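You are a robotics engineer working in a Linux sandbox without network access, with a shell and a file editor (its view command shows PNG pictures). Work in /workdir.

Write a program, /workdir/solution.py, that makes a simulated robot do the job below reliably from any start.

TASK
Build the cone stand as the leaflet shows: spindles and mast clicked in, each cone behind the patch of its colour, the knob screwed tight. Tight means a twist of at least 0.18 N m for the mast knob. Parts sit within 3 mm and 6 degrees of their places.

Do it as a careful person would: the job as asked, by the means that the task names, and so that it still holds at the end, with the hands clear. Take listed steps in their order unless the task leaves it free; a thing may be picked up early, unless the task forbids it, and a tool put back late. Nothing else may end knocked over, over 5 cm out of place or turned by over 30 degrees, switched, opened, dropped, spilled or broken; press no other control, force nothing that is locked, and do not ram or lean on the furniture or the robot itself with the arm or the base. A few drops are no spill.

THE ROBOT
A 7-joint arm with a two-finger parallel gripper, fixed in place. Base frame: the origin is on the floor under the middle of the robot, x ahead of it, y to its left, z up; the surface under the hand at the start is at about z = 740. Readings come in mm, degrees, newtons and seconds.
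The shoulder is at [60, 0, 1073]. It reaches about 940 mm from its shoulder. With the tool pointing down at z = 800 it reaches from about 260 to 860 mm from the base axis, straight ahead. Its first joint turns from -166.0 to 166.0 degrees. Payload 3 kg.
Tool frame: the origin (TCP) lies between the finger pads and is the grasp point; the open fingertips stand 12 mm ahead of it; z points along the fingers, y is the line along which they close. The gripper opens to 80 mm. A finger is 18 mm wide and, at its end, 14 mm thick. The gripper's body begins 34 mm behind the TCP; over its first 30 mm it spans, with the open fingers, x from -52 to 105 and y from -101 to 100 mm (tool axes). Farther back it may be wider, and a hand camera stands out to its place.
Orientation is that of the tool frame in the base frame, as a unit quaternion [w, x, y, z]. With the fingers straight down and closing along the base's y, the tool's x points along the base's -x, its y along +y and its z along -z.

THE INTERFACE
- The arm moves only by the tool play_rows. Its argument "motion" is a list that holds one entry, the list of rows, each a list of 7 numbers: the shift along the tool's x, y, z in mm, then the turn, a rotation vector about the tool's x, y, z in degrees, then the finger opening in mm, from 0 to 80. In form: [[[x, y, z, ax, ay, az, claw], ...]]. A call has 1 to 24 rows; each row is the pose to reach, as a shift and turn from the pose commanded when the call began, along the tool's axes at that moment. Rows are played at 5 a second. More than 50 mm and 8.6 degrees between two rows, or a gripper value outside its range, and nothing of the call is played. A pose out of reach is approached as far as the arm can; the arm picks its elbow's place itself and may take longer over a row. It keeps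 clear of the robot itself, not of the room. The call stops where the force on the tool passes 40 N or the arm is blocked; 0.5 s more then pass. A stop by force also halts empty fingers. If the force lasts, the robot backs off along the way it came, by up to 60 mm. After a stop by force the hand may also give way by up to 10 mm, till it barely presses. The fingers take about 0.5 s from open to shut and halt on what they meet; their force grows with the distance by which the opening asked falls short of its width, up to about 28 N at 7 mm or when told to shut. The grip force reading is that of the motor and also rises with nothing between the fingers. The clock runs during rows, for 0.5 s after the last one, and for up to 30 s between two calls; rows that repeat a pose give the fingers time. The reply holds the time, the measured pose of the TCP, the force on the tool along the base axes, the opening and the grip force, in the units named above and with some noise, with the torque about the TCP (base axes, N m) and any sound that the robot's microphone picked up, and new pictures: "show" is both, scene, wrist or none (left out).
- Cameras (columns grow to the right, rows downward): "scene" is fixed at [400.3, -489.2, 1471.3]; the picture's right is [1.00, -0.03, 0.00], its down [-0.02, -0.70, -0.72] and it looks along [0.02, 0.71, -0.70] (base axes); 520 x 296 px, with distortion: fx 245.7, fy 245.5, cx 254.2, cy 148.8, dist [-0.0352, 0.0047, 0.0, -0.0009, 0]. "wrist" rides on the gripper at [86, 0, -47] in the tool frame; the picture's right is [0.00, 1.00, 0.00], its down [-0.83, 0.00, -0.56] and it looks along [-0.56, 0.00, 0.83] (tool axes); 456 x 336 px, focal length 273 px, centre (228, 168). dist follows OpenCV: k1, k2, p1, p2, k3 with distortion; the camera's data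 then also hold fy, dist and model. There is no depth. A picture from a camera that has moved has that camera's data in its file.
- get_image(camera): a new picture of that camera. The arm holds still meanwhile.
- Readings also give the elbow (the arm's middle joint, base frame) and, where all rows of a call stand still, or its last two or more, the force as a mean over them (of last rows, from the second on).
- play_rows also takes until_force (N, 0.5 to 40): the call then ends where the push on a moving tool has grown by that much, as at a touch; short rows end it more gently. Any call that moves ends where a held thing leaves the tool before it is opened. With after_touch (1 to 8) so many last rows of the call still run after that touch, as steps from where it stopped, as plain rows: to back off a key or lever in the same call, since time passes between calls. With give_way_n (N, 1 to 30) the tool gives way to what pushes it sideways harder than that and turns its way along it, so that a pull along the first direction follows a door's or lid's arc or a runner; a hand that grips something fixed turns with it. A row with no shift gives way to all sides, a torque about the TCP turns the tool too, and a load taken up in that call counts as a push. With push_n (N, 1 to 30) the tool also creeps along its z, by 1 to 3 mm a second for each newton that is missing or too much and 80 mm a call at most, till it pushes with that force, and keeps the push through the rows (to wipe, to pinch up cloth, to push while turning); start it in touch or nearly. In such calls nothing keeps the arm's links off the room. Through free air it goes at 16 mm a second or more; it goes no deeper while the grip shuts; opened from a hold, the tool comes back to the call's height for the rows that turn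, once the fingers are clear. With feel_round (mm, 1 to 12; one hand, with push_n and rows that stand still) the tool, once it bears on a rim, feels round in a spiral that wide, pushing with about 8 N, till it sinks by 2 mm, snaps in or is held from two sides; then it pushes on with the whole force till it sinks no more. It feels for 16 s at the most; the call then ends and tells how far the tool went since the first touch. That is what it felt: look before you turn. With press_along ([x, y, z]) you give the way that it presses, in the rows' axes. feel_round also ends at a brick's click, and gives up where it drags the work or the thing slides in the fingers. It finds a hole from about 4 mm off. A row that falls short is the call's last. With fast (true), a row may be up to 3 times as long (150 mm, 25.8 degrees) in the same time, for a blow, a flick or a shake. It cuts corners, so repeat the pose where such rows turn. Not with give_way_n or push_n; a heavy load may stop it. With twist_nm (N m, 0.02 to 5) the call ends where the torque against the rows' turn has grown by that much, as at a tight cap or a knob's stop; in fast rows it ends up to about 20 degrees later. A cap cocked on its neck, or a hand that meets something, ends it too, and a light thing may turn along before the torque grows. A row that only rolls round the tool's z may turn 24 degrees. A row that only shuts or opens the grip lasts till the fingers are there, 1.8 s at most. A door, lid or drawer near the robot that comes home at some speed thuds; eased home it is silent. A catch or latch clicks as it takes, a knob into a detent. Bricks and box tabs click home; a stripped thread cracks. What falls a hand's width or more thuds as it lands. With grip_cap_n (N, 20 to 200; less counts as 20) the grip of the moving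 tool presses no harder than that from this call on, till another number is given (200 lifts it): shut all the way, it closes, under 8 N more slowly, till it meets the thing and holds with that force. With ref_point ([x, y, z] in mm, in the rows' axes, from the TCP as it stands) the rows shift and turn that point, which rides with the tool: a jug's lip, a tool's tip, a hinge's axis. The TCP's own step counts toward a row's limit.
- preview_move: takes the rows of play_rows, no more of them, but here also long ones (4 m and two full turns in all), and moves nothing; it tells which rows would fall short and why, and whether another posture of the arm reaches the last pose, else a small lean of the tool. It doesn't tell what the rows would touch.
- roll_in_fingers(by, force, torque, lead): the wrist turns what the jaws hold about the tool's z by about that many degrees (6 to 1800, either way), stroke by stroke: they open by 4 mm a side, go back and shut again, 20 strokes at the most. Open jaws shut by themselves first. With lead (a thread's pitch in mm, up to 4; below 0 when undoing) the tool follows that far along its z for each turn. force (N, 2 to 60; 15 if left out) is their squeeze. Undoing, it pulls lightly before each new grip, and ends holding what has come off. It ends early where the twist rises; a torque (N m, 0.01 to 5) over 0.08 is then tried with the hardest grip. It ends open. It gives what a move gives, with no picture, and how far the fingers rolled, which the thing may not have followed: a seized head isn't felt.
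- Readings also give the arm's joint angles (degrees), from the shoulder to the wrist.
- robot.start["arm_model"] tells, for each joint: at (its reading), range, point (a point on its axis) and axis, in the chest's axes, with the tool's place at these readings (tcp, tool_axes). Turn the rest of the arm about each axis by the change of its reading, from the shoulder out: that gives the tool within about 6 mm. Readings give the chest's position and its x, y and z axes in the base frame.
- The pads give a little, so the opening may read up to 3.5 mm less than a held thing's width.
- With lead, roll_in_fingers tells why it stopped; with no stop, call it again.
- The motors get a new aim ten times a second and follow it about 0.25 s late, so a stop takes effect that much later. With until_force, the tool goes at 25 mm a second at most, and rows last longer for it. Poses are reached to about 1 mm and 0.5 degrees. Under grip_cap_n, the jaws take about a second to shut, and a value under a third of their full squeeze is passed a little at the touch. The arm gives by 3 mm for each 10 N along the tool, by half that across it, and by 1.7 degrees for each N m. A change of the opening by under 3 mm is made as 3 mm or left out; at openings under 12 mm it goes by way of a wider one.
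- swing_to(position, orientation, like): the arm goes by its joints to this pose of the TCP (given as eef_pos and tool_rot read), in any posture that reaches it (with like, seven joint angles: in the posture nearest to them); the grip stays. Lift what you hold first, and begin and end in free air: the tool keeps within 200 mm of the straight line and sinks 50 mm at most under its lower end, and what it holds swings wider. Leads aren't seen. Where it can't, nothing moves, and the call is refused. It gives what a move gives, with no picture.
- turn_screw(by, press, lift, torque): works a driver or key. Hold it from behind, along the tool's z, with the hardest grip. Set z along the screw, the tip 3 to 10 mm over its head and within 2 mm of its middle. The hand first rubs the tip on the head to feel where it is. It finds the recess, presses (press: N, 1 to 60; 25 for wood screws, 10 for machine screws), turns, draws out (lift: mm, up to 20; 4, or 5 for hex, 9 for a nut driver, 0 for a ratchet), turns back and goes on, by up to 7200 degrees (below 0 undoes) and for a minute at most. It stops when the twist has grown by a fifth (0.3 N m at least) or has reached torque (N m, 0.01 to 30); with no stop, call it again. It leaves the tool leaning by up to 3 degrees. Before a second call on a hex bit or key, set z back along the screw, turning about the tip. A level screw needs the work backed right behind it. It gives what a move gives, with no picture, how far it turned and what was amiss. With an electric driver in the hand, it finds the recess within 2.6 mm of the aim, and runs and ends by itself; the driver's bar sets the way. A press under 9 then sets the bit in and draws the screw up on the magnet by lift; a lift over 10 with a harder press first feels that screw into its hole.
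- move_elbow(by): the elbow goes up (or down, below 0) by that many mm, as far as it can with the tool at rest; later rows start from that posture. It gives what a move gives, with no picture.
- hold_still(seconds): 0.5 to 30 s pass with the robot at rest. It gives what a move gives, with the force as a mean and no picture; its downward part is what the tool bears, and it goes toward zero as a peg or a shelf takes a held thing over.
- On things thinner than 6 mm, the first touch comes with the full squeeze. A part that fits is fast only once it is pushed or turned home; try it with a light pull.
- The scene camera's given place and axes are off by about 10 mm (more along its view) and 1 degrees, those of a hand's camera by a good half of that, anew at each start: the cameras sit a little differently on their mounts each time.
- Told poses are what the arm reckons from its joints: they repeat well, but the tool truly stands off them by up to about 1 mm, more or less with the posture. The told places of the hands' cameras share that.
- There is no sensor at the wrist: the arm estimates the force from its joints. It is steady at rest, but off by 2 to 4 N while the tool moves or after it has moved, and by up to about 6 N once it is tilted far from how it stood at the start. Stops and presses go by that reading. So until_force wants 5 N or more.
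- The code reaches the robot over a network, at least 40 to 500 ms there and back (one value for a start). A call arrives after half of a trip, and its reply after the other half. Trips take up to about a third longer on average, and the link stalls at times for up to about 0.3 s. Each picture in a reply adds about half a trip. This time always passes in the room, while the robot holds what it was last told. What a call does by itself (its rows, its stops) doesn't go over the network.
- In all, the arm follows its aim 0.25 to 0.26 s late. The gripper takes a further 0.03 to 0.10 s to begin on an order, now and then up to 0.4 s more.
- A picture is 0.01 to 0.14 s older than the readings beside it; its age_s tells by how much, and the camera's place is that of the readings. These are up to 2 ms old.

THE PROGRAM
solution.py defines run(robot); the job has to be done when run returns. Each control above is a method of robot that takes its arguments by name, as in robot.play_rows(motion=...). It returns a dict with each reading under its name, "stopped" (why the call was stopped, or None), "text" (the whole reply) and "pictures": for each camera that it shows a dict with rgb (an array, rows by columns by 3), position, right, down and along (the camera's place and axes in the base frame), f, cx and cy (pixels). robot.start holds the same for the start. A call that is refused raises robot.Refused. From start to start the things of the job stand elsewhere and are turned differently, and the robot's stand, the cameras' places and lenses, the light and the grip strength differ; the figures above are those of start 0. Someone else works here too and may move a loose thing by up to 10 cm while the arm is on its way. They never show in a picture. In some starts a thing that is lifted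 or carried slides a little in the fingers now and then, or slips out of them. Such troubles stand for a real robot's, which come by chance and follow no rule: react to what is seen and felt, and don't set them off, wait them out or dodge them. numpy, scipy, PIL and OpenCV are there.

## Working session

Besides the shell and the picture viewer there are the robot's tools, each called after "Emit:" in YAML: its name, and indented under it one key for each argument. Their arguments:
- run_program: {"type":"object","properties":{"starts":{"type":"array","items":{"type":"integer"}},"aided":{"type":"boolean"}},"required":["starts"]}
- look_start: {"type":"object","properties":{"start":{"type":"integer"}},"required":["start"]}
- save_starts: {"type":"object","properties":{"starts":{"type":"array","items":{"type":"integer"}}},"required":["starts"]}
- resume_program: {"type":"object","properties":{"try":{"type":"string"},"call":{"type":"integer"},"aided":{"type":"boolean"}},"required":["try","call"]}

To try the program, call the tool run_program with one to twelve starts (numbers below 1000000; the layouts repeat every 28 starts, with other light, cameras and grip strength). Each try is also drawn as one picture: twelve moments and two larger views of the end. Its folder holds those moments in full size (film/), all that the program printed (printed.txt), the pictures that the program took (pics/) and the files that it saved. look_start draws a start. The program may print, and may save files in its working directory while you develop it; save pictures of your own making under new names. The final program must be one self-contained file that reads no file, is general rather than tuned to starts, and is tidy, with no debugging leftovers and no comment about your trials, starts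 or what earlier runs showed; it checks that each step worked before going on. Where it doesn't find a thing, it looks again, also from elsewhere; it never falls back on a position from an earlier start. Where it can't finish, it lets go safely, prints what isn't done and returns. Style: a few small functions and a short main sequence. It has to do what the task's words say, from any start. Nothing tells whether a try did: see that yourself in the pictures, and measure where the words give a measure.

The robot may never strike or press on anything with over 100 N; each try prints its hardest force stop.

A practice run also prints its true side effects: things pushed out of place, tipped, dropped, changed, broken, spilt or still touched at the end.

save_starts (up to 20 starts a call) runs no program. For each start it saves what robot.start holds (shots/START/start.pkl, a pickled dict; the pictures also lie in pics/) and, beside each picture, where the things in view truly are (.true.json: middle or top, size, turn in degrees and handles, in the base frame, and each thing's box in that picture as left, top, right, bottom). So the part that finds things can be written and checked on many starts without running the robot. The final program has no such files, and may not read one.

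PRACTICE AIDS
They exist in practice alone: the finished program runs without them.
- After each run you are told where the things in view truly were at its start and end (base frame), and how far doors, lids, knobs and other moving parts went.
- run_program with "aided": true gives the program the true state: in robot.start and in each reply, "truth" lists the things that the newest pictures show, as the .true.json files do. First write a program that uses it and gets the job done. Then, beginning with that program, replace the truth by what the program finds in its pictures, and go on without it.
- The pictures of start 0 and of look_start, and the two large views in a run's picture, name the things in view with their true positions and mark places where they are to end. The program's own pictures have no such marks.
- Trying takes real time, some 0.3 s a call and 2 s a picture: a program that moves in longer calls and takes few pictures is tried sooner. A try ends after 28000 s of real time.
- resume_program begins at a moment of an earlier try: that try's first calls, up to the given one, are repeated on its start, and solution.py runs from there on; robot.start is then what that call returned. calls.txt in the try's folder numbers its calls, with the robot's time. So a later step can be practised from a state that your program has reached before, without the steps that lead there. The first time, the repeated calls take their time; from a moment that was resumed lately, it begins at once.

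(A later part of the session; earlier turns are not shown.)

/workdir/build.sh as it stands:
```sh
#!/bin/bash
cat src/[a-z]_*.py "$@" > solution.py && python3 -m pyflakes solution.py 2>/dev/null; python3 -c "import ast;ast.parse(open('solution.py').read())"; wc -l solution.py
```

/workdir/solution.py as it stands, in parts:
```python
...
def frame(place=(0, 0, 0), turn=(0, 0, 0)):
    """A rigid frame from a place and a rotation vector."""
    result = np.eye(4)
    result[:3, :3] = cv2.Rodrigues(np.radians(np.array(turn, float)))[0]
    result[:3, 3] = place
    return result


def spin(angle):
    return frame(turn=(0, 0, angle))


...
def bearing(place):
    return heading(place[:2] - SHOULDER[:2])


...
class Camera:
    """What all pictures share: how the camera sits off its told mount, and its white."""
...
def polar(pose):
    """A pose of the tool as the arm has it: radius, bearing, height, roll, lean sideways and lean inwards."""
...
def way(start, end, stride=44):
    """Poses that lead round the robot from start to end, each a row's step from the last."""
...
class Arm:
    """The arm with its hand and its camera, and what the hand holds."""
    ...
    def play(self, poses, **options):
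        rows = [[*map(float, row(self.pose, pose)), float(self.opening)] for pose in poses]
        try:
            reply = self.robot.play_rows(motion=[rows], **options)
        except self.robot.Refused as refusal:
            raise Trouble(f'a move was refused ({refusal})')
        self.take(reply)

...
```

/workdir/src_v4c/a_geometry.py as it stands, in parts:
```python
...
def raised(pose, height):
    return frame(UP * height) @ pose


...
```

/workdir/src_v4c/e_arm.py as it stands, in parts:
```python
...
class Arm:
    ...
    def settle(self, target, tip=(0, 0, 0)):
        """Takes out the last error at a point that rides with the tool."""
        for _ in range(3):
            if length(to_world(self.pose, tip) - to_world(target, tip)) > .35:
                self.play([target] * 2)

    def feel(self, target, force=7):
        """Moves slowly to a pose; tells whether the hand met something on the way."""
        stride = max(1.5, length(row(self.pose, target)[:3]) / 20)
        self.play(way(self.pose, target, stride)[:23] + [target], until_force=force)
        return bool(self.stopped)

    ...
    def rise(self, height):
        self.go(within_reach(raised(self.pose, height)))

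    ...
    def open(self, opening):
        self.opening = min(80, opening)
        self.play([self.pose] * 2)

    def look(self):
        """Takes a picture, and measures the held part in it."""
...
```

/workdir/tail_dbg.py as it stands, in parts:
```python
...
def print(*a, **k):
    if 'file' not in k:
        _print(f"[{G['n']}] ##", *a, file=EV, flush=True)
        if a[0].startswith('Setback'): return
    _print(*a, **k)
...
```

Emit:
run_program:
  starts: [200,201,202,203,204,205,206,207,208,209,210,211]

```text
start 200: the program ran to its end; ended at 1312 s after 591 calls; force stops 0; side effects: none; picture: runs/034_start200/film.png
truly, at the start (base frame, mm): cone stand base middle [661.0, 321.0, 760.0], turned 57.0 degrees; cone dish middle [339.0, 448.0, 752.0], turned -51.0 degrees; cone holder middle [379.0, 533.0, 765.0], turned 115.0 degrees; overlock cone middle [843.0, 176.0, 798.0], turned -38.0 degrees; cone dish middle [460.0, 313.0, 752.0], turned -7.0 degrees; cone holder middle [550.0, 350.0, 752.0], turned 47.0 degrees; overlock cone middle [782.0, 97.0, 798.0], turned -38.0 degrees; cone dish middle [446.0, 513.0, 752.0], turned 141.0 degrees; cone holder middle [567.0, 419.0, 765.0], turned 134.0 degrees; overlock cone middle [914.0, 120.0, 798.0], turned -38.0 degrees; cone dish middle [469.0, 603.0, 752.0], turned 118.0 degrees; cone holder middle [547.0, 535.0, 765.0], turned -180.0 degrees; overlock cone middle [852.0, 41.0, 798.0], turned -38.0 degrees; thread guide bar middle [939.0, 30.0, 754.0], turned 52.0 degrees; spindle middle [517.0, 636.0, 788.0], turned -45.0 degrees; spindle middle [557.0, 596.0, 788.0], turned -45.0 degrees
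truly, at the end (base frame, mm): cone stand base middle [661.0, 321.0, 760.0], turned 57.0 degrees; cone dish middle [634.0, 281.0, 774.0], turned -95.0 degrees; overlock cone middle [595.0, 222.0, 823.0], turned -34.0 degrees; cone dish middle [724.0, 421.0, 774.0], turned -87.0 degrees; overlock cone middle [634.0, 282.0, 823.0], turned -17.0 degrees; cone dish middle [686.0, 362.0, 774.0], turned 112.0 degrees; overlock cone middle [686.0, 363.0, 823.0], turned -77.0 degrees; cone dish middle [596.0, 222.0, 774.0], turned 105.0 degrees; overlock cone middle [725.0, 422.0, 823.0], turned 2.0 degrees; thread guide bar middle [660.0, 321.0, 925.0], turned 57.0 degrees; square mast middle [661.0, 321.0, 846.0], turned -123.0 degrees; mast knob middle [661.0, 321.0, 942.0], turned -27.0 degrees; spindle board middle [488.0, 488.0, 755.0], turned -45.0 degrees; cone board middle [868.0, 86.0, 758.0], turned -38.0 degrees
The cone stand is built.

start 201: the program ran to its end; ended at 1395 s after 555 calls; force stops 0; side effects: none; picture: runs/034_start201/film.png
truly, at the start (base frame, mm): cone stand base middle [712.0, 183.0, 760.0], turned 9.0 degrees; cone dish middle [303.0, 308.0, 751.0], turned -70.0 degrees; cone holder middle [527.0, 424.0, 765.0], turned -26.0 degrees; overlock cone middle [849.0, 67.0, 798.0], turned 155.0 degrees; cone dish middle [401.0, 236.0, 752.0], turned -152.0 degrees; cone holder middle [473.0, 446.0, 765.0], turned -51.0 degrees; overlock cone middle [776.0, -10.0, 798.0], turned 30.0 degrees; cone dish middle [351.0, 425.0, 752.0], turned -171.0 degrees; cone holder middle [483.0, 282.0, 765.0], turned 173.0 degrees; overlock cone middle [893.0, -5.0, 798.0], turned 96.0 degrees; cone dish middle [456.0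, 337.0, 752.0], turned -51.0 degrees; cone holder middle [544.0, 359.0, 765.0], turned -51.0 degrees; overlock cone middle [852.0, -81.0, 798.0], turned -45.0 degrees; thread guide bar middle [937.0, -102.0, 754.0], turned 45.0 degrees; spindle middle [488.0, 530.0, 788.0], turned -51.0 degrees; spindle middle [523.0, 487.0, 788.0], turned -51.0 degrees
truly, at the end (base frame, mm): cone stand base middle [712.0, 183.0, 760.0], turned 9.0 degrees; cone dish middle [595.0, 165.0, 774.0], turned 21.0 degrees; overlock cone middle [596.0, 164.0, 823.0], turned 169.0 degrees; overlock cone middle [666.0, 174.0, 823.0], turned 46.0 degrees; cone dish middle [664.0, 175.0, 774.0], turned -175.0 degrees; overlock cone middle [759.0, 190.0, 823.0], turned 74.0 degrees; cone dish middle [759.0, 190.0, 774.0], turned -63.0 degrees; overlock cone middle [829.0, 199.0, 823.0], turned -21.0 degrees; thread guide bar middle [712.0, 182.0, 925.0], turned 9.0 degrees; square mast middle [712.0, 183.0, 846.0], turned 9.0 degrees; mast knob middle [712.0, 183.0, 942.0], turned 48.0 degrees; cone board middle [873.0, -39.0, 758.0], turned -45.0 degrees
The cone stand is built.

start 202: the program ran to its end; ended at 1281 s after 556 calls; force stops 0; side effects: none; picture: runs/034_start202/film.png
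truly, at the start (base frame, mm): cone stand base middle [604.0, 392.0, 760.0], turned -32.0 degrees; cone dish middle [226.0, 555.0, 752.0], turned 165.0 degrees; cone holder middle [270.0, 622.0, 765.0], turned 94.0 degrees; overlock cone middle [788.0, 265.0, 798.0], turned -45.0 degrees; cone dish middle [349.0, 435.0, 752.0], turned -129.0 degrees; cone holder middle [469.0, 637.0, 765.0], turned 14.0 degrees; overlock cone middle [718.0, 195.0, 798.0], turned -45.0 degrees; cone dish middle [336.0, 565.0, 752.0], turned 32.0 degrees; cone holder middle [358.0, 691.0, 765.0], turned 42.0 degrees; overlock cone middle [852.0, 202.0, 798.0], turned -45.0 degrees; cone dish middle [422.0, 513.0, 752.0], turned 120.0 degrees; cone holder middle [492.0, 576.0, 765.0], turned -45.0 degrees; overlock cone middle [794.0, 128.0, 798.0], turned -2.0 degrees; thread guide bar middle [866.0, 110.0, 754.0], turned 45.0 degrees; spindle middle [418.0, 740.0, 788.0], turned -45.0 degrees; spindle middle [458.0, 701.0, 788.0], turned -45.0 degrees
truly, at the end (base frame, mm): cone stand base middle [604.0, 392.0, 760.0], turned -32.0 degrees; cone dish middle [505.0, 455.0, 774.0], turned -178.0 degrees; overlock cone middle [504.0, 456.0, 823.0], turned 50.0 degrees; cone dish middle [645.0, 366.0, 774.0], turned -143.0 degrees; overlock cone middle [563.0, 419.0, 823.0], turned -21.0 degrees; cone dish middle [563.0, 417.0, 774.0], turned 5.0 degrees; overlock cone middle [643.0, 366.0, 823.0], turned -76.0 degrees; cone dish middle [704.0, 329.0, 774.0], turned 45.0 degrees; overlock cone middle [704.0, 329.0, 823.0], turned 15.0 degrees; thread guide bar middle [604.0, 392.0, 925.0], turned 148.0 degrees; square mast middle [604.0, 392.0, 846.0], turned -32.0 degrees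; mast knob middle [604.0, 392.0, 942.0], turned 60.0 degrees; spindle board middle [390.0, 593.0, 755.0], turned -45.0 degrees; cone board middle [803.0, 173.0, 758.0], turned -45.0 degrees
The cone stand is built.

start 203: the program ran to its end; ended at 1705 s after 601 calls; force stops 0; side effects: none; picture: runs/034_start203/film.png
truly, at the start (base frame, mm): cone stand base middle [775.0, 322.0, 760.0], turned 34.0 degrees; cone dish middle [305.0, 540.0, 752.0], turned 124.0 degrees; cone holder middle [495.0, 348.0, 757.0], turned 161.0 degrees; overlock cone middle [845.0, 196.0, 798.0], turned -12.0 degrees; cone dish middle [407.0, 414.0, 752.0], turned -45.0 degrees; cone holder middle [475.0, 585.0, 765.0], turned -45.0 degrees; overlock cone middle [788.0, 124.0, 798.0], turned -45.0 degrees; cone dish middle [397.0, 581.0, 752.0], turned -140.0 degrees; cone holder middle [426.0, 641.0, 765.0], turned -88.0 degrees; overlock cone middle [923.0, 131.0, 798.0], turned -45.0 degrees; cone dish middle [511.0, 449.0, 752.0], turned 128.0 degrees; cone holder middle [561.0, 525.0, 765.0], turned -35.0 degrees; overlock cone middle [852.0, 60.0, 798.0], turned -45.0 degrees; thread guide bar middle [937.0, 39.0, 754.0], turned 45.0 degrees; spindle middle [482.0, 671.0, 788.0], turned -45.0 degrees; spindle middle [521.0, 631.0, 788.0], turned -45.0 degrees
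truly, at the end (base frame, mm): cone stand base middle [772.0, 321.0, 760.0], turned 33.0 degrees; cone dish middle [450.0, 420.0, 752.0], turned 108.0 degrees; cone holder middle [495.0, 348.0, 757.0], turned 161.0 degrees; overlock cone middle [845.0, 196.0, 798.0], turned -12.0 degrees; cone dish middle [732.0, 294.0, 774.0], turned -70.0 degrees; cone holder middle [475.0, 586.0, 765.0], turned -45.0 degrees; overlock cone middle [788.0, 124.0, 798.0], turned -45.0 degrees; cone dish middle [673.0, 256.0, 774.0], turned -158.0 degrees; cone holder middle [426.0, 641.0, 765.0], turned -88.0 degrees; overlock cone middle [923.0, 131.0, 798.0], turned -45.0 degrees; cone dish middle [812.0, 347.0, 774.0], turned -88.0 degrees; cone holder middle [561.0, 526.0, 765.0], turned -35.0 degrees; overlock cone middle [852.0, 60.0, 798.0], turned -45.0 degrees; thread guide bar middle [937.0, 39.0, 754.0], turned 45.0 degrees; spindle middle [673.0, 256.0, 794.0], turned -71.0 degrees; spindle middle [732.0, 295.0, 794.0], turned -71.0 degrees
Stopped: too many setbacks. Not done: 1 x dish, 4 x holder, 4 x cone, 1 x mast, 1 x guide bar, 1 x knob.

start 204: the program ran to its end; ended at 1361 s after 598 calls; force stops 0; side effects: none; picture: runs/034_start204/film.png
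truly, at the start (base frame, mm): cone stand base middle [369.0, 584.0, 760.0], turned 91.0 degrees; cone dish middle [-69.0, 437.0, 752.0], turned -4.0 degrees; cone holder middle [-103.0, 677.0, 765.0], turned 88.0 degrees; overlock cone middle [515.0, 644.0, 798.0], turned 3.0 degrees; cone dish middle [25.0, 432.0, 752.0], turned 151.0 degrees; cone holder middle [-9.0, 594.0, 765.0], turned -123.0 degrees; overlock cone middle [521.0, 544.0, 798.0], turned 3.0 degrees; cone dish middle [-97.0, 579.0, 752.0], turned 12.0 degrees; cone holder middle [1.0, 544.0, 765.0], turned -91.0 degrees; overlock cone middle [605.0, 648.0, 798.0], turned 3.0 degrees; cone dish middle [150.0, 511.0, 744.0], turned -100.0 degrees; cone holder middle [60.0, 582.0, 765.0], turned -152.0 degrees; overlock cone middle [610.0, 549.0, 798.0], turned 3.0 degrees; thread guide bar middle [683.0, 597.0, 754.0], turned 93.0 degrees; spindle middle [-90.0, 715.0, 788.0], turned -1.0 degrees; square mast middle [556.0, 719.0, 840.0], turned 3.0 degrees
truly, at the end (base frame, mm): cone stand base middle [369.0, 584.0, 760.0], turned 91.0 degrees; cone dish middle [370.0, 536.0, 774.0], turned 20.0 degrees; overlock cone middle [373.0, 466.0, 823.0], turned 24.0 degrees; cone dish middle [368.0, 632.0, 774.0], turned -72.0 degrees; overlock cone middle [370.0, 537.0, 823.0], turned 8.0 degrees; cone dish middle [371.0, 466.0, 774.0], turned -19.0 degrees; cone holder middle [367.0, 632.0, 790.0], turned -123.0 degrees; overlock cone middle [367.0, 632.0, 823.0], turned -32.0 degrees; thread guide bar middle [369.0, 584.0, 925.0], turned 91.0 degrees; square mast middle [369.0, 584.0, 846.0], turned -88.0 degrees; mast knob middle [369.0, 584.0, 942.0], turned 12.0 degrees; cone board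 middle [593.0, 593.0, 758.0], turned 3.0 degrees
The cone stand is built.

start 205: the program ran to its end; ended at 1215 s after 572 calls; force stops 0; side effects: none; picture: runs/034_start205/film.png
truly, at the start (base frame, mm): cone stand base middle [674.0, 301.0, 760.0], turned 73.0 degrees; cone dish middle [247.0, 441.0, 752.0], turned -4.0 degrees; cone holder middle [303.0, 526.0, 765.0], turned -19.0 degrees; overlock cone middle [764.0, 123.0, 798.0], turned -45.0 degrees; cone dish middle [333.0, 276.0, 751.0], turned -89.0 degrees; cone holder middle [435.0, 349.0, 765.0], turned 161.0 degrees; overlock cone middle [693.0, 53.0, 798.0], turned -45.0 degrees; cone dish middle [419.0, 508.0, 752.0], turned -4.0 degrees; cone holder middle [358.0, 553.0, 765.0], turned 91.0 degrees; overlock cone middle [827.0, 60.0, 798.0], turned -45.0 degrees; cone dish middle [398.0, 405.0, 752.0], turned -45.0 degrees; cone holder middle [356.0, 451.0, 765.0], turned -34.0 degrees; overlock cone middle [757.0, -11.0, 798.0], turned -45.0 degrees; thread guide bar middle [841.0, -32.0, 754.0], turned 45.0 degrees; spindle middle [411.0, 600.0, 788.0], turned -45.0 degrees; spindle middle [450.0, 561.0, 788.0], turned -45.0 degrees
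truly, at the end (base frame, mm): cone stand base middle [674.0, 301.0, 760.0], turned 73.0 degrees; cone dish middle [641.0, 188.0, 774.0], turned -3.0 degrees; overlock cone middle [641.0, 189.0, 823.0], turned -27.0 degrees; cone dish middle [660.0, 255.0, 774.0], turned -61.0 degrees; overlock cone middle [660.0, 255.0, 823.0], turned -27.0 degrees; cone dish middle [689.0, 346.0, 774.0], turned -125.0 degrees; overlock cone middle [689.0, 348.0, 823.0], turned -28.0 degrees; cone dish middle [709.0, 414.0, 774.0], turned -74.0 degrees; overlock cone middle [709.0, 414.0, 823.0], turned -14.0 degrees; thread guide bar middle [674.0, 302.0, 925.0], turned 74.0 degrees; square mast middle [674.0, 301.0, 846.0], turned -16.0 degrees; mast knob middle [674.0, 301.0, 942.0], turned 138.0 degrees; cone board middle [778.0, 31.0, 758.0], turned -45.0 degrees
The cone stand is built.

start 206: the program ran to its end; ended at 1209 s after 540 calls; force stops 0; side effects: none; picture: runs/034_start206/film.png
truly, at the start (base frame, mm): cone stand base middle [688.0, 163.0, 760.0], turned 47.0 degrees; cone dish middle [224.0, 354.0, 752.0], turned 13.0 degrees; cone holder middle [354.0, 501.0, 765.0], turned 160.0 degrees; overlock cone middle [773.0, 62.0, 798.0], turned -40.0 degrees; cone dish middle [387.0, 235.0, 752.0], turned -10.0 degrees; cone holder middle [414.0, 463.0, 765.0], turned 93.0 degrees; overlock cone middle [708.0, -14.0, 798.0], turned -40.0 degrees; cone dish middle [318.0, 413.0, 752.0], turned 22.0 degrees; cone holder middle [351.0, 324.0, 765.0], turned 33.0 degrees; overlock cone middle [841.0, 4.0, 798.0], turned -40.0 degrees; cone dish middle [462.0, 296.0, 752.0], turned -71.0 degrees; cone holder middle [403.0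, 347.0, 765.0], turned -16.0 degrees; overlock cone middle [777.0, -72.0, 798.0], turned -40.0 degrees; thread guide bar middle [863.0, -86.0, 754.0], turned 50.0 degrees; spindle middle [412.0, 525.0, 788.0], turned -43.0 degrees; spindle middle [453.0, 487.0, 788.0], turned -43.0 degrees
truly, at the end (base frame, mm): cone stand base middle [688.0, 163.0, 760.0], turned 47.0 degrees; cone dish middle [608.0, 76.0, 774.0], turned -61.0 degrees; overlock cone middle [609.0, 76.0, 823.0], turned -13.0 degrees; cone dish middle [721.0, 198.0, 774.0], turned -33.0 degrees; overlock cone middle [655.0, 127.0, 823.0], turned -22.0 degrees; cone dish middle [655.0, 127.0, 774.0], turned -36.0 degrees; cone holder middle [720.0, 198.0, 790.0], turned -8.0 degrees; overlock cone middle [721.0, 198.0, 823.0], turned -59.0 degrees; cone dish middle [768.0, 250.0, 774.0], turned -132.0 degrees; overlock cone middle [768.0, 249.0, 823.0], turned -14.0 degrees; thread guide bar middle [688.0, 163.0, 925.0], turned 48.0 degrees; square mast middle [688.0, 163.0, 846.0], turned -43.0 degrees; mast knob middle [688.0, 163.0, 942.0], turned -30.0 degrees; cone board middle [794.0, -28.0, 758.0], turned -40.0 degrees
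The cone stand is built.

start 207: the program ran to its end; ended at 1388 s after 612 calls; force stops 0; side effects: none; picture: runs/034_start207/film.png
truly, at the start (base frame, mm): cone stand base middle [706.0, 316.0, 760.0], turned 60.0 degrees; cone dish middle [270.0, 460.0, 752.0], turned -175.0 degrees; cone holder middle [411.0, 601.0, 765.0], turned -23.0 degrees; overlock cone middle [804.0, 164.0, 798.0], turned -42.0 degrees; cone dish middle [396.0, 308.0, 751.0], turned 125.0 degrees; cone holder middle [352.0, 545.0, 765.0], turned -30.0 degrees; overlock cone middle [738.0, 90.0, 798.0], turned -42.0 degrees; cone dish middle [472.0, 365.0, 750.0], turned -55.0 degrees; cone holder middle [484.0, 498.0, 765.0], turned -50.0 degrees; overlock cone middle [871.0, 104.0, 798.0], turned -42.0 degrees; cone dish middle [415.0, 458.0, 752.0], turned 180.0 degrees; cone holder middle [499.0, 430.0, 765.0], turned -22.0 degrees; overlock cone middle [805.0, 30.0, 798.0], turned -42.0 degrees; thread guide bar middle [891.0, 13.0, 754.0], turned 48.0 degrees; spindle middle [463.0, 626.0, 788.0], turned -50.0 degrees; spindle middle [498.0, 582.0, 788.0], turned -50.0 degrees
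truly, at the end (base frame, mm): cone stand base middle [707.0, 316.0, 760.0], turned 60.0 degrees; cone dish middle [647.0, 214.0, 774.0], turned 148.0 degrees; overlock cone middle [648.0, 214.0, 823.0], turned -18.0 degrees; cone dish middle [682.0, 275.0, 774.0], turned 74.0 degrees; overlock cone middle [683.0, 275.0, 823.0], turned -20.0 degrees; cone dish middle [766.0, 418.0, 774.0], turned 12.0 degrees; cone holder middle [730.0, 358.0, 790.0], turned -23.0 degrees; overlock cone middle [731.0, 357.0, 823.0], turned -59.0 degrees; cone dish middle [731.0, 358.0, 774.0], turned 170.0 degrees; overlock cone middle [766.0, 418.0, 823.0], turned -18.0 degrees; thread guide bar middle [707.0, 316.0, 925.0], turned 60.0 degrees; square mast middle [707.0, 316.0, 846.0], turned -30.0 degrees; mast knob middle [707.0, 316.0, 942.0], turned -30.0 degrees; cone board middle [823.0, 73.0, 758.0], turned -42.0 degrees
Setback: the holder is not where it was.
The cone stand is built.

start 208: the program ran to its end; ended at 1168 s after 547 calls; force stops 0; side effects: none; picture: runs/034_start208/film.png
truly, at the start (base frame, mm): cone stand base middle [573.0, 139.0, 760.0], turned 90.0 degrees; cone dish middle [255.0, 329.0, 752.0], turned -53.0 degrees; cone holder middle [403.0, 260.0, 765.0], turned 22.0 degrees; overlock cone middle [775.0, 42.0, 798.0], turned -47.0 degrees; cone dish middle [324.0, 276.0, 752.0], turned -51.0 degrees; cone holder middle [398.0, 425.0, 765.0], turned 51.0 degrees; overlock cone middle [701.0, -26.0, 798.0], turned -47.0 degrees; cone dish middle [317.0, 424.0, 752.0], turned -155.0 degrees; cone holder middle [442.0, 378.0, 765.0], turned 122.0 degrees; overlock cone middle [836.0, -24.0, 798.0], turned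 -47.0 degrees; cone dish middle [393.0, 331.0, 752.0], turned -51.0 degrees; cone holder middle [481.0, 353.0, 765.0], turned -51.0 degrees; overlock cone middle [762.0, -92.0, 798.0], turned -47.0 degrees; thread guide bar middle [846.0, -116.0, 754.0], turned 43.0 degrees; spindle middle [425.0, 524.0, 788.0], turned -51.0 degrees; spindle middle [460.0, 481.0, 788.0], turned -51.0 degrees
truly, at the end (base frame, mm): cone stand base middle [573.0, 139.0, 760.0], turned 91.0 degrees; cone dish middle [573.0, 92.0, 774.0], turned -92.0 degrees; overlock cone middle [574.0, 20.0, 823.0], turned -30.0 degrees; cone dish middle [572.0, 187.0, 774.0], turned -98.0 degrees; overlock cone middle [573.0, 91.0, 823.0], turned -33.0 degrees; cone dish middle [573.0, 21.0, 774.0], turned -175.0 degrees; overlock cone middle [573.0, 188.0, 823.0], turned -49.0 degrees; cone dish middle [572.0, 257.0, 774.0], turned -70.0 degrees; overlock cone middle [571.0, 258.0, 823.0], turned -2.0 degrees; thread guide bar middle [573.0, 139.0, 925.0], turned 90.0 degrees; square mast middle [573.0, 139.0, 846.0], turned -90.0 degrees; mast knob middle [573.0, 139.0, 942.0], turned 12.0 degrees; cone board middle [785.0, -50.0, 758.0], turned -47.0 degrees; spindle board middle [381.0, 380.0, 755.0], turned -51.0 degrees
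The cone stand is built.

start 209: the program ran to its end; ended at 1190 s after 570 calls; force stops 0; side effects: none; picture: runs/034_start209/film.png
truly, at the start (base frame, mm): cone stand base middle [667.0, 243.0, 760.0], turned -39.0 degrees; cone dish middle [246.0, 325.0, 752.0], turned -75.0 degrees; cone holder middle [355.0, 485.0, 765.0], turned -41.0 degrees; overlock cone middle [788.0, 53.0, 798.0], turned -45.0 degrees; cone dish middle [357.0, 199.0, 752.0], turned 77.0 degrees; cone holder middle [387.0, 458.0, 765.0], turned -40.0 degrees; overlock cone middle [718.0, -18.0, 798.0], turned -45.0 degrees; cone dish middle [320.0, 384.0, 752.0], turned -85.0 degrees; cone holder middle [440.0, 412.0, 765.0], turned -41.0 degrees; overlock cone middle [837.0, -14.0, 798.0], turned 71.0 degrees; cone dish middle [411.0, 347.0, 752.0], turned 11.0 degrees; cone holder middle [508.0, 388.0, 765.0], turned -67.0 degrees; overlock cone middle [781.0, -81.0, 798.0], turned -45.0 degrees; thread guide bar middle [866.0, -103.0, 754.0], turned 45.0 degrees; spindle middle [398.0, 534.0, 788.0], turned -41.0 degrees; spindle middle [440.0, 498.0, 788.0], turned -41.0 degrees
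truly, at the end (base frame, mm): cone stand base middle [667.0, 243.0, 760.0], turned -39.0 degrees; cone dish middle [575.0, 317.0, 774.0], turned -98.0 degrees; overlock cone middle [577.0, 319.0, 823.0], turned 67.0 degrees; cone dish middle [704.0, 212.0, 774.0], turned 114.0 degrees; overlock cone middle [630.0, 272.0, 823.0], turned -18.0 degrees; cone dish middle [630.0, 273.0, 774.0], turned -69.0 degrees; overlock cone middle [704.0, 212.0, 823.0], turned 39.0 degrees; cone dish middle [758.0, 168.0, 774.0], turned 74.0 degrees; overlock cone middle [759.0, 169.0, 823.0], turned -11.0 degrees; thread guide bar middle [667.0, 243.0, 925.0], turned 141.0 degrees; square mast middle [667.0, 243.0, 846.0], turned -39.0 degrees; mast knob middle [667.0, 243.0, 942.0], turned 146.0 degrees; cone board middle [803.0, -39.0, 758.0], turned -45.0 degrees; spindle board middle [380.0, 385.0, 755.0], turned -41.0 degrees
Setback: the cone is not where it was.
The cone stand is built.

start 210: the program ran to its end; ended at 1474 s after 597 calls; force stops 0; side effects: none; picture: runs/034_start210/film.png
truly, at the start (base frame, mm): cone stand base middle [739.0, 266.0, 760.0], turned 30.0 degrees; cone dish middle [318.0, 392.0, 752.0], turned 52.0 degrees; cone holder middle [341.0, 493.0, 765.0], turned -87.0 degrees; overlock cone middle [861.0, 124.0, 798.0], turned -47.0 degrees; cone dish middle [379.0, 338.0, 752.0], turned 38.0 degrees; cone holder middle [515.0, 368.0, 765.0], turned 65.0 degrees; overlock cone middle [815.0, 63.0, 798.0], turned -157.0 degrees; cone dish middle [456.0, 538.0, 752.0], turned -71.0 degrees; cone holder middle [535.0, 421.0, 765.0], turned -142.0 degrees; overlock cone middle [923.0, 59.0, 798.0], turned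 -47.0 degrees; cone dish middle [469.0, 405.0, 752.0], turned -45.0 degrees; cone holder middle [623.0, 420.0, 752.0], turned 73.0 degrees; overlock cone middle [867.0, -2.0, 798.0], turned 169.0 degrees; thread guide bar middle [935.0, -34.0, 754.0], turned 43.0 degrees; spindle middle [481.0, 600.0, 788.0], turned -45.0 degrees; spindle middle [521.0, 561.0, 788.0], turned -45.0 degrees
truly, at the end (base frame, mm): cone stand base middle [739.0, 266.0, 760.0], turned 30.0 degrees; cone dish middle [637.0, 207.0, 774.0], turned 16.0 degrees; overlock cone middle [638.0, 208.0, 823.0], turned -24.0 degrees; cone dish middle [697.0, 242.0, 774.0], turned 2.0 degrees; overlock cone middle [698.0, 241.0, 823.0], turned -141.0 degrees; cone dish middle [781.0, 290.0, 774.0], turned -70.0 degrees; overlock cone middle [781.0, 291.0, 823.0], turned -16.0 degrees; cone dish middle [842.0, 325.0, 774.0], turned 13.0 degrees; overlock cone middle [841.0, 326.0, 823.0], turned 149.0 degrees; thread guide bar middle [739.0, 266.0, 925.0], turned 30.0 degrees; square mast middle [739.0, 266.0, 846.0], turned 30.0 degrees; mast knob middle [739.0, 266.0, 942.0], turned 106.0 degrees; cone board middle [873.0, 32.0, 758.0], turned -47.0 degrees
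The cone stand is built.

start 211: the program ran to its end; ended at 1402 s after 593 calls; force stops 0; side effects: none; picture: runs/034_start211/film.png
truly, at the start (base frame, mm): cone stand base middle [655.0, 90.0, 760.0], turned -137.0 degrees; cone dish middle [274.0, 317.0, 752.0], turned -126.0 degrees; cone holder middle [360.0, 427.0, 765.0], turned -141.0 degrees; overlock cone middle [816.0, 8.0, 798.0], turned -41.0 degrees; cone dish middle [322.0, 225.0, 752.0], turned -108.0 degrees; cone holder middle [410.0, 445.0, 765.0], turned -153.0 degrees; overlock cone middle [750.0, -67.0, 798.0], turned -41.0 degrees; cone dish middle [370.0, 356.0, 752.0], turned 109.0 degrees; cone holder middle [463.0, 375.0, 765.0], turned -107.0 degrees; overlock cone middle [883.0, -51.0, 798.0], turned -41.0 degrees; cone dish middle [463.0, 269.0, 752.0], turned -10.0 degrees; cone holder middle [519.0, 312.0, 765.0], turned -52.0 degrees; overlock cone middle [818.0, -126.0, 798.0], turned -41.0 degrees; thread guide bar middle [904.0, -142.0, 754.0], turned 49.0 degrees; square mast middle [897.0, 33.0, 840.0], turned -41.0 degrees; mast knob middle [736.0, -152.0, 758.0], turned -41.0 degrees
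truly, at the end (base frame, mm): cone stand base middle [655.0, 90.0, 760.0], turned -137.0 degrees; cone dish middle [569.0, 9.0, 774.0], turned -114.0 degrees; overlock cone middle [741.0, 170.0, 823.0], turned -30.0 degrees; cone dish middle [690.0, 123.0, 774.0], turned -135.0 degrees; overlock cone middle [690.0, 123.0, 823.0], turned -17.0 degrees; cone dish middle [619.0, 58.0, 774.0], turned 90.0 degrees; cone holder middle [689.0, 123.0, 790.0], turned -142.0 degrees; overlock cone middle [621.0, 58.0, 823.0], turned -35.0 degrees; overlock cone middle [568.0, 10.0, 823.0], turned -27.0 degrees; thread guide bar middle [655.0, 90.0, 925.0], turned 43.0 degrees; square mast middle [655.0, 90.0, 846.0], turned -47.0 degrees; mast knob middle [655.0, 90.0, 942.0], turned -38.0 degrees; cone board middle [836.0, -83.0, 758.0], turned -41.0 degrees
Setback: the dish is not where it was.
The cone stand is built.
```

```bash
cd /workdir; ls runs/034_start203 runs/034_start203/film; ls runs/034_start203/pics | sed -n 40,64p | tr '\n' ' '; cat runs/034_start203/printed.txt; sed -n 60,86p runs/034_start203/calls.txt | tr '\n' ';'; cat tail_x.py
```

```text
runs/034_start203:
calls.txt
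film
film.png
pics
printed.txt
solution.py

runs/034_start203/film:
00_0s.png
01_51s.png
02_85s.png
03_161s.png
04_227s.png
05_351s.png
06_492s.png
07_780s.png
08_912s.png
09_1144s.png
10_1368s.png
11_1705s.png
072_wrist.png 076_wrist.json 076_wrist.png 080_wrist.json 080_wrist.png 082_wrist.json 082_wrist.png 088_wrist.json 088_wrist.png 099_wrist.json 099_wrist.png 101_wrist.json 101_wrist.png 104_wrist.json 104_wrist.png 106_wrist.json 106_wrist.png 111_wrist.json 111_wrist.png 123_wrist.json 123_wrist.png 132_wrist.json 132_wrist.png 136_wrist.json 136_wrist.png Stopped: too many setbacks. Not done: 1 x dish, 4 x holder, 4 x cone, 1 x mast, 1 x guide bar, 1 x knob.
60 108.8 s play_rows;61 109.9 s play_rows;62 110.9 s play_rows;63 114.2 s play_rows;64 115.2 s play_rows;65 139.7 s move_elbow;66 142.6 s play_rows;67 144.1 s play_rows;68 145.2 s play_rows;69 150.4 s play_rows;70 151.8 s play_rows;71 153.2 s play_rows;72 154.9 s play_rows;73 156.2 s play_rows;74 158.1 s play_rows;75 161.0 s play_rows;76 162.1 s play_rows;77 163.2 s play_rows;78 166.4 s play_rows;79 167.5 s play_rows;80 170.7 s play_rows;81 171.8 s play_rows;82 175.2 s play_rows;83 176.3 s play_rows;84 178.9 s move_elbow;85 181.3 s play_rows;86 183.0 s play_rows;
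def run(robot):
    def knob(r): return [x['yaw'] for x in r.get('truth', []) if x['name'] == 'mast knob'] + [x['yaw'] for x in r.get('truth', []) if x['name'] == 'cone stand base']
    def yaw(r):
        return round(heading(Rotation.from_quat(np.roll(r['tool_rot'], -1)).as_matrix()[:, 0]), 1)
    r = robot.play_rows(motion=[[[0, 0, 0, 0, 0, 0, 0]] * 3], show='wrist')
    print('shut', r['finger_gap'], r['ft_torque'], yaw(r), knob(r))
    for k in range(22):
        r = robot.play_rows(motion=[[[0, 0, 0, 0, 0, .8 if k < 6 else 2.5, 0]] * 3], show='wrist')
        print(yaw(r), r['ft_torque'][2], knob(r), r.get('heard') or '')
```

View /workdir/runs/034_start203/film.png

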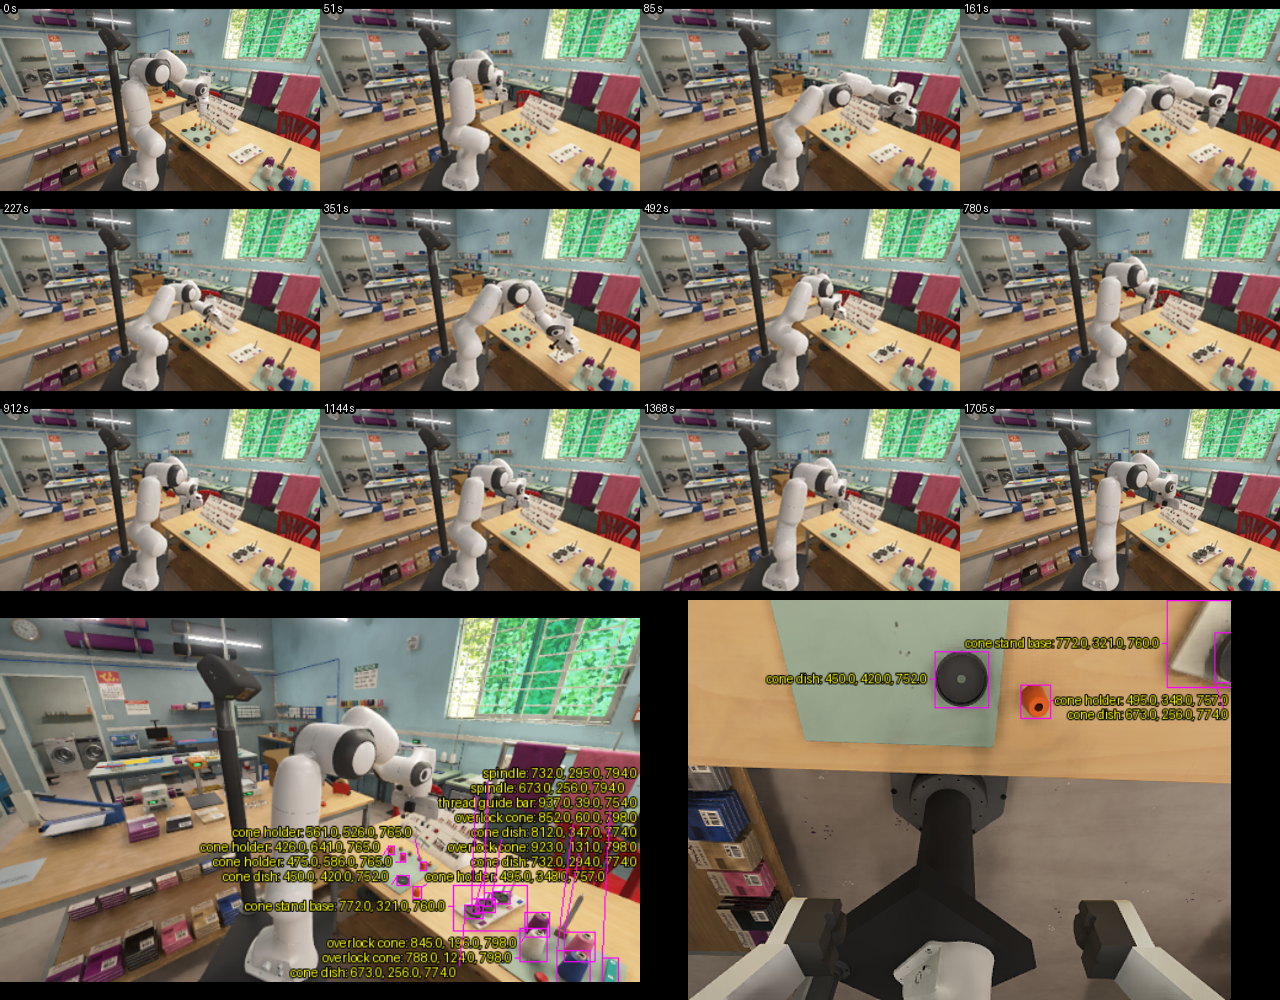

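```bash
cd /workdir; cp solution.py solution_v4c.py; cat > tail_x.py <<'P'
def run(robot):
    arm = Arm(robot, Camera()); arm.opening = 0
    def show(tag):
        r = arm.reply; b = [(x['centre'], x['yaw'], x['tilt']) for x in r.get('truth', []) if x['name'] == 'cone stand base']
        print(tag, r['eef_pos'], 'F', r['wrist_force'], 'T', r['ft_torque'], r['finger_gap'], r['stopped'], b)
    show('start'); print(polar(arm.pose).round(1), arm.reply['joint angles'])
    p0 = arm.pose; inw = -spin(bearing(p0[:3, 3]))[:3, 0]
    arm.play([p0] * 3, show='wrist'); show('hold')
    for k in (1.5, 3, 5, 8, 12, 18, 26, 34, 42):
        arm.play(way(arm.pose, frame(k * inw) @ p0, 2) + [frame(k * inw) @ p0] * 2, show='wrist' if k in (8, 42) else 'none'); show(k)
P
./build.sh tail_x.py
```

```text
1843 solution.py
```

Emit:
resume_program:
  try: "034_start203"
  call: 70
  aided: true

```text
start 203: the program ran to its end; ended at 168 s after 10 calls; force stops 0; side effects: creel base is still touched; picture: runs/035_start203/film.png
truly, at the start (base frame, mm): cone stand base middle [775.0, 322.0, 760.0], turned 34.0 degrees; cone dish middle [305.0, 540.0, 752.0], turned 124.0 degrees; cone holder middle [495.0, 348.0, 757.0], turned 161.0 degrees; overlock cone middle [845.0, 196.0, 798.0], turned -12.0 degrees; cone dish middle [407.0, 414.0, 752.0], turned -45.0 degrees; cone holder middle [475.0, 585.0, 765.0], turned -45.0 degrees; overlock cone middle [788.0, 124.0, 798.0], turned -45.0 degrees; cone dish middle [397.0, 581.0, 752.0], turned -140.0 degrees; cone holder middle [426.0, 641.0, 765.0], turned -88.0 degrees; overlock cone middle [923.0, 131.0, 798.0], turned -45.0 degrees; cone dish middle [511.0, 449.0, 752.0], turned 128.0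 degrees; cone holder middle [561.0, 525.0, 765.0], turned -35.0 degrees; overlock cone middle [852.0, 60.0, 798.0], turned -45.0 degrees; thread guide bar middle [937.0, 39.0, 754.0], turned 45.0 degrees; spindle middle [482.0, 671.0, 788.0], turned -45.0 degrees; spindle middle [521.0, 631.0, 788.0], turned -45.0 degrees
truly, at the end (base frame, mm): cone stand base middle [740.0, 307.0, 760.0], turned 34.0 degrees; cone dish middle [305.0, 540.0, 752.0], turned 124.0 degrees; cone holder middle [495.0, 348.0, 757.0], turned 161.0 degrees; overlock cone middle [845.0, 196.0, 798.0], turned -12.0 degrees; cone dish middle [407.0, 414.0, 752.0], turned -45.0 degrees; cone holder middle [475.0, 585.0, 765.0], turned -45.0 degrees; overlock cone middle [788.0, 124.0, 798.0], turned -45.0 degrees; cone dish middle [397.0, 581.0, 752.0], turned -140.0 degrees; cone holder middle [426.0, 641.0, 765.0], turned -88.0 degrees; overlock cone middle [923.0, 131.0, 798.0], turned -45.0 degrees; cone dish middle [511.0, 449.0, 752.0], turned 128.0 degrees; cone holder middle [561.0, 525.0, 765.0], turned -35.0 degrees; overlock cone middle [852.0, 60.0, 798.0], turned -45.0 degrees; thread guide bar middle [937.0, 39.0, 754.0], turned 45.0 degrees; square mast middle [943.0, 214.0, 840.0], turned -45.0 degrees; mast knob middle [769.0, 40.0, 758.0], turned -45.0 degrees
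start [775.4, 322.4, 774.3] F [-0.8, -2.0, 2.0] T [0.35, -0.14, 0.02] 22.8 None [([775.0, 322.0, 760.0], 33.0, 0)]
[784.7  24.3 774.3   9.2   1.6  -9.8] [20.9, 61.8, 4.4, 68.9, -3.3, 39.6, -8.5]
hold [775.4, 322.4, 774.3] F [0.3, -1.9, 2.8] T [0.33, 0.56, 0.23] 22.8 None [([775.0, 322.0, 760.0], 33.0, 0)]
1.5 [775.4, 322.4, 774.3] F [3.2, -0.4, 2.1] T [0.34, -0.07, 0.06] 22.8 None [([775.0, 322.0, 760.0], 33.0, 0)]
3 [772.4, 321.0, 774.3] F [2.5, -0.2, 3.4] T [0.48, 0.41, 0.15] 22.8 None [([772.0, 321.0, 760.0], 33.0, 0)]
5 [770.8, 320.3, 774.7] F [1.0, -2.0, 2.9] T [0.2, 0.11, -0.05] 22.8 None [([771.0, 320.0, 760.0], 33.0, 0)]
8 [768.4, 319.4, 774.8] F [5.4, -0.7, 1.6] T [0.56, 0.24, 0.01] 22.8 None [([769.0, 320.0, 760.0], 33.0, 0)]
12 [765.9, 318.0, 774.8] F [8.7, 2.2, 0.1] T [-0.01, -0.17, -0.28] 22.8 None [([766.0, 318.0, 760.0], 34.0, 0)]
18 [758.5, 315.4, 774.9] F [8.3, 0.1, 3.6] T [0.46, 0.61, 0.22] 22.8 None [([759.0, 316.0, 760.0], 34.0, 0)]
26 [751.9, 312.4, 774.9] F [11.7, 4.0, 2.2] T [0.44, 0.62, 0.18] 22.8 None [([753.0, 313.0, 760.0], 34.0, 0)]
34 [744.4, 308.8, 775.3] F [9.7, 4.5, 4.2] T [0.03, 0.37, 0.02] 22.8 None [([746.0, 310.0, 760.0], 34.0, 0)]
42 [738.0, 305.2, 775.2] F [11.7, 4.2, 4.1] T [0.32, 0.64, 0.17] 22.8 None [([740.0, 307.0, 760.0], 34.0, 0)]
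```

```bash
cd /workdir; cat > tail_x.py <<'P'
def run(robot):
    arm = Arm(robot, Camera()); arm.opening = 0
    def show(tag):
        r = arm.reply; b = [(x['centre'], x['yaw'], x['tilt']) for x in r.get('truth', []) if x['name'] == 'cone stand base']
        print(tag, r['eef_pos'], 'F', r['wrist_force'], r['finger_gap'], str(r['stopped'])[:30], b)
    p0 = arm.pose; inw = -spin(bearing(p0[:3, 3]))[:3, 0]
    for force, lift in ((20, 0), (30, 0), (20, 2), (30, 2), (15, 2), (15, 3), (20, 0)):
        arm.feel(raised(frame(42 * inw) @ p0, lift), force); show((force, lift))
        arm.look(); show('   ')
        arm.play(way(arm.pose, frame(-2.5 * inw) @ p0, 2.5)[:23] + [frame(-2.5 * inw) @ p0]); arm.play([p0] * 3); arm.open(35); arm.settle(p0); arm.open(0)
    arm.open(35); arm.rise(40)
P
./build.sh tail_x.py
```

```text
1844 solution.py
```

Emit:
resume_program:
  try: "034_start203"
  call: 70
  aided: true

```text
start 203: the program ran to its end; ended at 259 s after 63 calls; force stops 8, the hardest at 58 N; side effects: none; picture: runs/036_start203/film.png
truly, at the start (base frame, mm): cone stand base middle [775.0, 322.0, 760.0], turned 34.0 degrees; cone dish middle [305.0, 540.0, 752.0], turned 124.0 degrees; cone holder middle [495.0, 348.0, 757.0], turned 161.0 degrees; overlock cone middle [845.0, 196.0, 798.0], turned -12.0 degrees; cone dish middle [407.0, 414.0, 752.0], turned -45.0 degrees; cone holder middle [475.0, 585.0, 765.0], turned -45.0 degrees; overlock cone middle [788.0, 124.0, 798.0], turned -45.0 degrees; cone dish middle [397.0, 581.0, 752.0], turned -140.0 degrees; cone holder middle [426.0, 641.0, 765.0], turned -88.0 degrees; overlock cone middle [923.0, 131.0, 798.0], turned -45.0 degrees; cone dish middle [511.0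, 449.0, 752.0], turned 128.0 degrees; cone holder middle [561.0, 525.0, 765.0], turned -35.0 degrees; overlock cone middle [852.0, 60.0, 798.0], turned -45.0 degrees; thread guide bar middle [937.0, 39.0, 754.0], turned 45.0 degrees; spindle middle [482.0, 671.0, 788.0], turned -45.0 degrees; spindle middle [521.0, 631.0, 788.0], turned -45.0 degrees
truly, at the end (base frame, mm): cone stand base middle [750.0, 309.0, 760.0], turned 33.0 degrees; cone dish middle [305.0, 540.0, 752.0], turned 124.0 degrees; cone holder middle [495.0, 348.0, 757.0], turned 161.0 degrees; overlock cone middle [845.0, 196.0, 798.0], turned -12.0 degrees; cone dish middle [407.0, 414.0, 752.0], turned -45.0 degrees; cone holder middle [475.0, 585.0, 765.0], turned -45.0 degrees; overlock cone middle [788.0, 124.0, 798.0], turned -45.0 degrees; cone dish middle [397.0, 581.0, 752.0], turned -140.0 degrees; cone holder middle [426.0, 641.0, 765.0], turned -88.0 degrees; overlock cone middle [923.0, 131.0, 798.0], turned -45.0 degrees; cone dish middle [511.0, 449.0, 752.0], turned 128.0 degrees; cone holder middle [561.0, 525.0, 765.0], turned -35.0 degrees; overlock cone middle [852.0, 60.0, 798.0], turned -45.0 degrees; thread guide bar middle [937.0, 39.0, 754.0], turned 45.0 degrees; square mast middle [943.0, 214.0, 840.0], turned -45.0 degrees; mast knob middle [769.0, 40.0, 758.0], turned -45.0 degrees
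(20, 0) [772.1, 321.2, 774.5] F [-2.7, -4.5, 2.1] 22.8 stopped in row 4: the force on [([772.0, 321.0, 760.0], 33.0, 0)]
    [772.1, 321.2, 774.5] F [-1.7, -4.2, 2.8] 22.8 None [([772.0, 321.0, 760.0], 33.0, 0)]
(30, 0) [739.0, 306.4, 775.8] F [9.3, 1.2, 1.2] 22.8 None [([741.0, 308.0, 760.0], 33.0, 0)]
    [739.0, 306.4, 775.8] F [9.4, 0.8, 0.8] 22.8 None [([741.0, 308.0, 760.0], 33.0, 0)]
(20, 2) [739.9, 307.6, 780.3] F [11.1, 3.6, 2.4] 0.0 None [([723.0, 297.0, 760.0], 33.0, 0)]
    [739.9, 307.6, 780.3] F [11.0, 3.6, 2.8] 0.0 None [([723.0, 297.0, 760.0], 33.0, 0)]
(30, 2) [741.3, 309.0, 779.6] F [11.8, 6.4, 3.5] 0.0 None [([724.0, 298.0, 760.0], 33.0, 0)]
    [741.3, 309.0, 779.6] F [11.8, 6.2, 3.4] 0.0 None [([724.0, 298.0, 760.0], 33.0, 0)]
(15, 2) [759.6, 315.7, 777.3] F [2.0, 0.2, -0.9] 0.0 stopped in row 12: the force o [([742.0, 304.0, 760.0], 33.0, 0)]
    [759.3, 315.7, 775.8] F [1.1, -1.1, 0.0] 0.0 None [([742.0, 304.0, 760.0], 33.0, 0)]
(15, 3) [758.5, 315.3, 779.3] F [-0.2, -0.3, 1.3] 0.0 stopped in row 13: the force o [([739.0, 304.0, 760.0], 33.0, 0)]
    [758.7, 315.3, 779.5] F [0.0, -0.3, 1.3] 0.0 None [([739.0, 304.0, 760.0], 33.0, 0)]
(20, 0) [743.5, 310.2, 780.3] F [11.8, 5.6, 5.4] 0.0 None [([728.0, 297.0, 760.0], 33.0, 0)]
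    [743.5, 310.2, 780.3] F [11.7, 5.4, 5.1] 0.0 None [([728.0, 297.0, 760.0], 33.0, 0)]
```

```bash
cd /workdir; cat > tail_x.py <<'P'
def run(robot):
    arm = Arm(robot, Camera()); arm.opening = 0
    def show(tag):
        r = arm.reply; b = [(x['centre'], x['yaw'], x['tilt']) for x in r.get('truth', []) if x['name'] == 'cone stand base']
        print(tag, r['eef_pos'], 'F', r['wrist_force'], r['finger_gap'], str(r['stopped'])[:30], b)
    p0 = arm.pose; inw = -spin(bearing(p0[:3, 3]))[:3, 0]
    arm.play([raised(p0, 2.5)] * 3); show('lift')
    for force in (15, 15, 20, 30):
        stopped = arm.feel(raised(frame(42 * inw) @ p0, 2.5), force); show(force)
        if not stopped: break
    arm.look(); show('   '); arm.open(35); show('open'); arm.rise(40)
P
./build.sh tail_x.py
```

```text
1844 solution.py
```

Emit:
resume_program:
  try: "034_start203"
  call: 70
  aided: true

```text
start 203: the program ran to its end; ended at 162 s after 5 calls; force stops 0; side effects: none; picture: runs/037_start203/film.png
truly, at the start (base frame, mm): cone stand base middle [775.0, 322.0, 760.0], turned 34.0 degrees; cone dish middle [305.0, 540.0, 752.0], turned 124.0 degrees; cone holder middle [495.0, 348.0, 757.0], turned 161.0 degrees; overlock cone middle [845.0, 196.0, 798.0], turned -12.0 degrees; cone dish middle [407.0, 414.0, 752.0], turned -45.0 degrees; cone holder middle [475.0, 585.0, 765.0], turned -45.0 degrees; overlock cone middle [788.0, 124.0, 798.0], turned -45.0 degrees; cone dish middle [397.0, 581.0, 752.0], turned -140.0 degrees; cone holder middle [426.0, 641.0, 765.0], turned -88.0 degrees; overlock cone middle [923.0, 131.0, 798.0], turned -45.0 degrees; cone dish middle [511.0, 449.0, 752.0], turned 128.0 degrees; cone holder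 middle [561.0, 525.0, 765.0], turned -35.0 degrees; overlock cone middle [852.0, 60.0, 798.0], turned -45.0 degrees; thread guide bar middle [937.0, 39.0, 754.0], turned 45.0 degrees; spindle middle [482.0, 671.0, 788.0], turned -45.0 degrees; spindle middle [521.0, 631.0, 788.0], turned -45.0 degrees
truly, at the end (base frame, mm): cone stand base middle [737.0, 307.0, 760.0], turned 33.0 degrees; cone dish middle [305.0, 540.0, 752.0], turned 124.0 degrees; cone holder middle [495.0, 348.0, 757.0], turned 161.0 degrees; overlock cone middle [845.0, 196.0, 798.0], turned -12.0 degrees; cone dish middle [407.0, 414.0, 752.0], turned -45.0 degrees; cone holder middle [475.0, 585.0, 765.0], turned -45.0 degrees; overlock cone middle [788.0, 124.0, 798.0], turned -45.0 degrees; cone dish middle [397.0, 581.0, 752.0], turned -140.0 degrees; cone holder middle [426.0, 641.0, 765.0], turned -88.0 degrees; overlock cone middle [923.0, 131.0, 798.0], turned -45.0 degrees; cone dish middle [511.0, 449.0, 752.0], turned 128.0 degrees; cone holder middle [561.0, 525.0, 765.0], turned -35.0 degrees; overlock cone middle [852.0, 60.0, 798.0], turned -45.0 degrees; thread guide bar middle [937.0, 39.0, 754.0], turned 45.0 degrees; square mast middle [943.0, 214.0, 840.0], turned -45.0 degrees; mast knob middle [769.0, 40.0, 758.0], turned -45.0 degrees
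lift [775.4, 322.3, 774.4] F [1.4, -2.3, -2.6] 22.8 None [([775.0, 322.0, 760.0], 33.0, 0)]
15 [736.7, 307.0, 775.8] F [5.5, 1.6, -1.5] 22.8 None [([737.0, 307.0, 760.0], 33.0, 0)]
    [736.4, 306.9, 775.8] F [5.7, 0.9, -1.8] 22.8 None [([737.0, 307.0, 760.0], 33.0, 0)]
open [736.5, 306.8, 776.0] F [0.4, 0.2, -1.1] 34.8 None [([737.0, 307.0, 760.0], 33.0, 0)]
```

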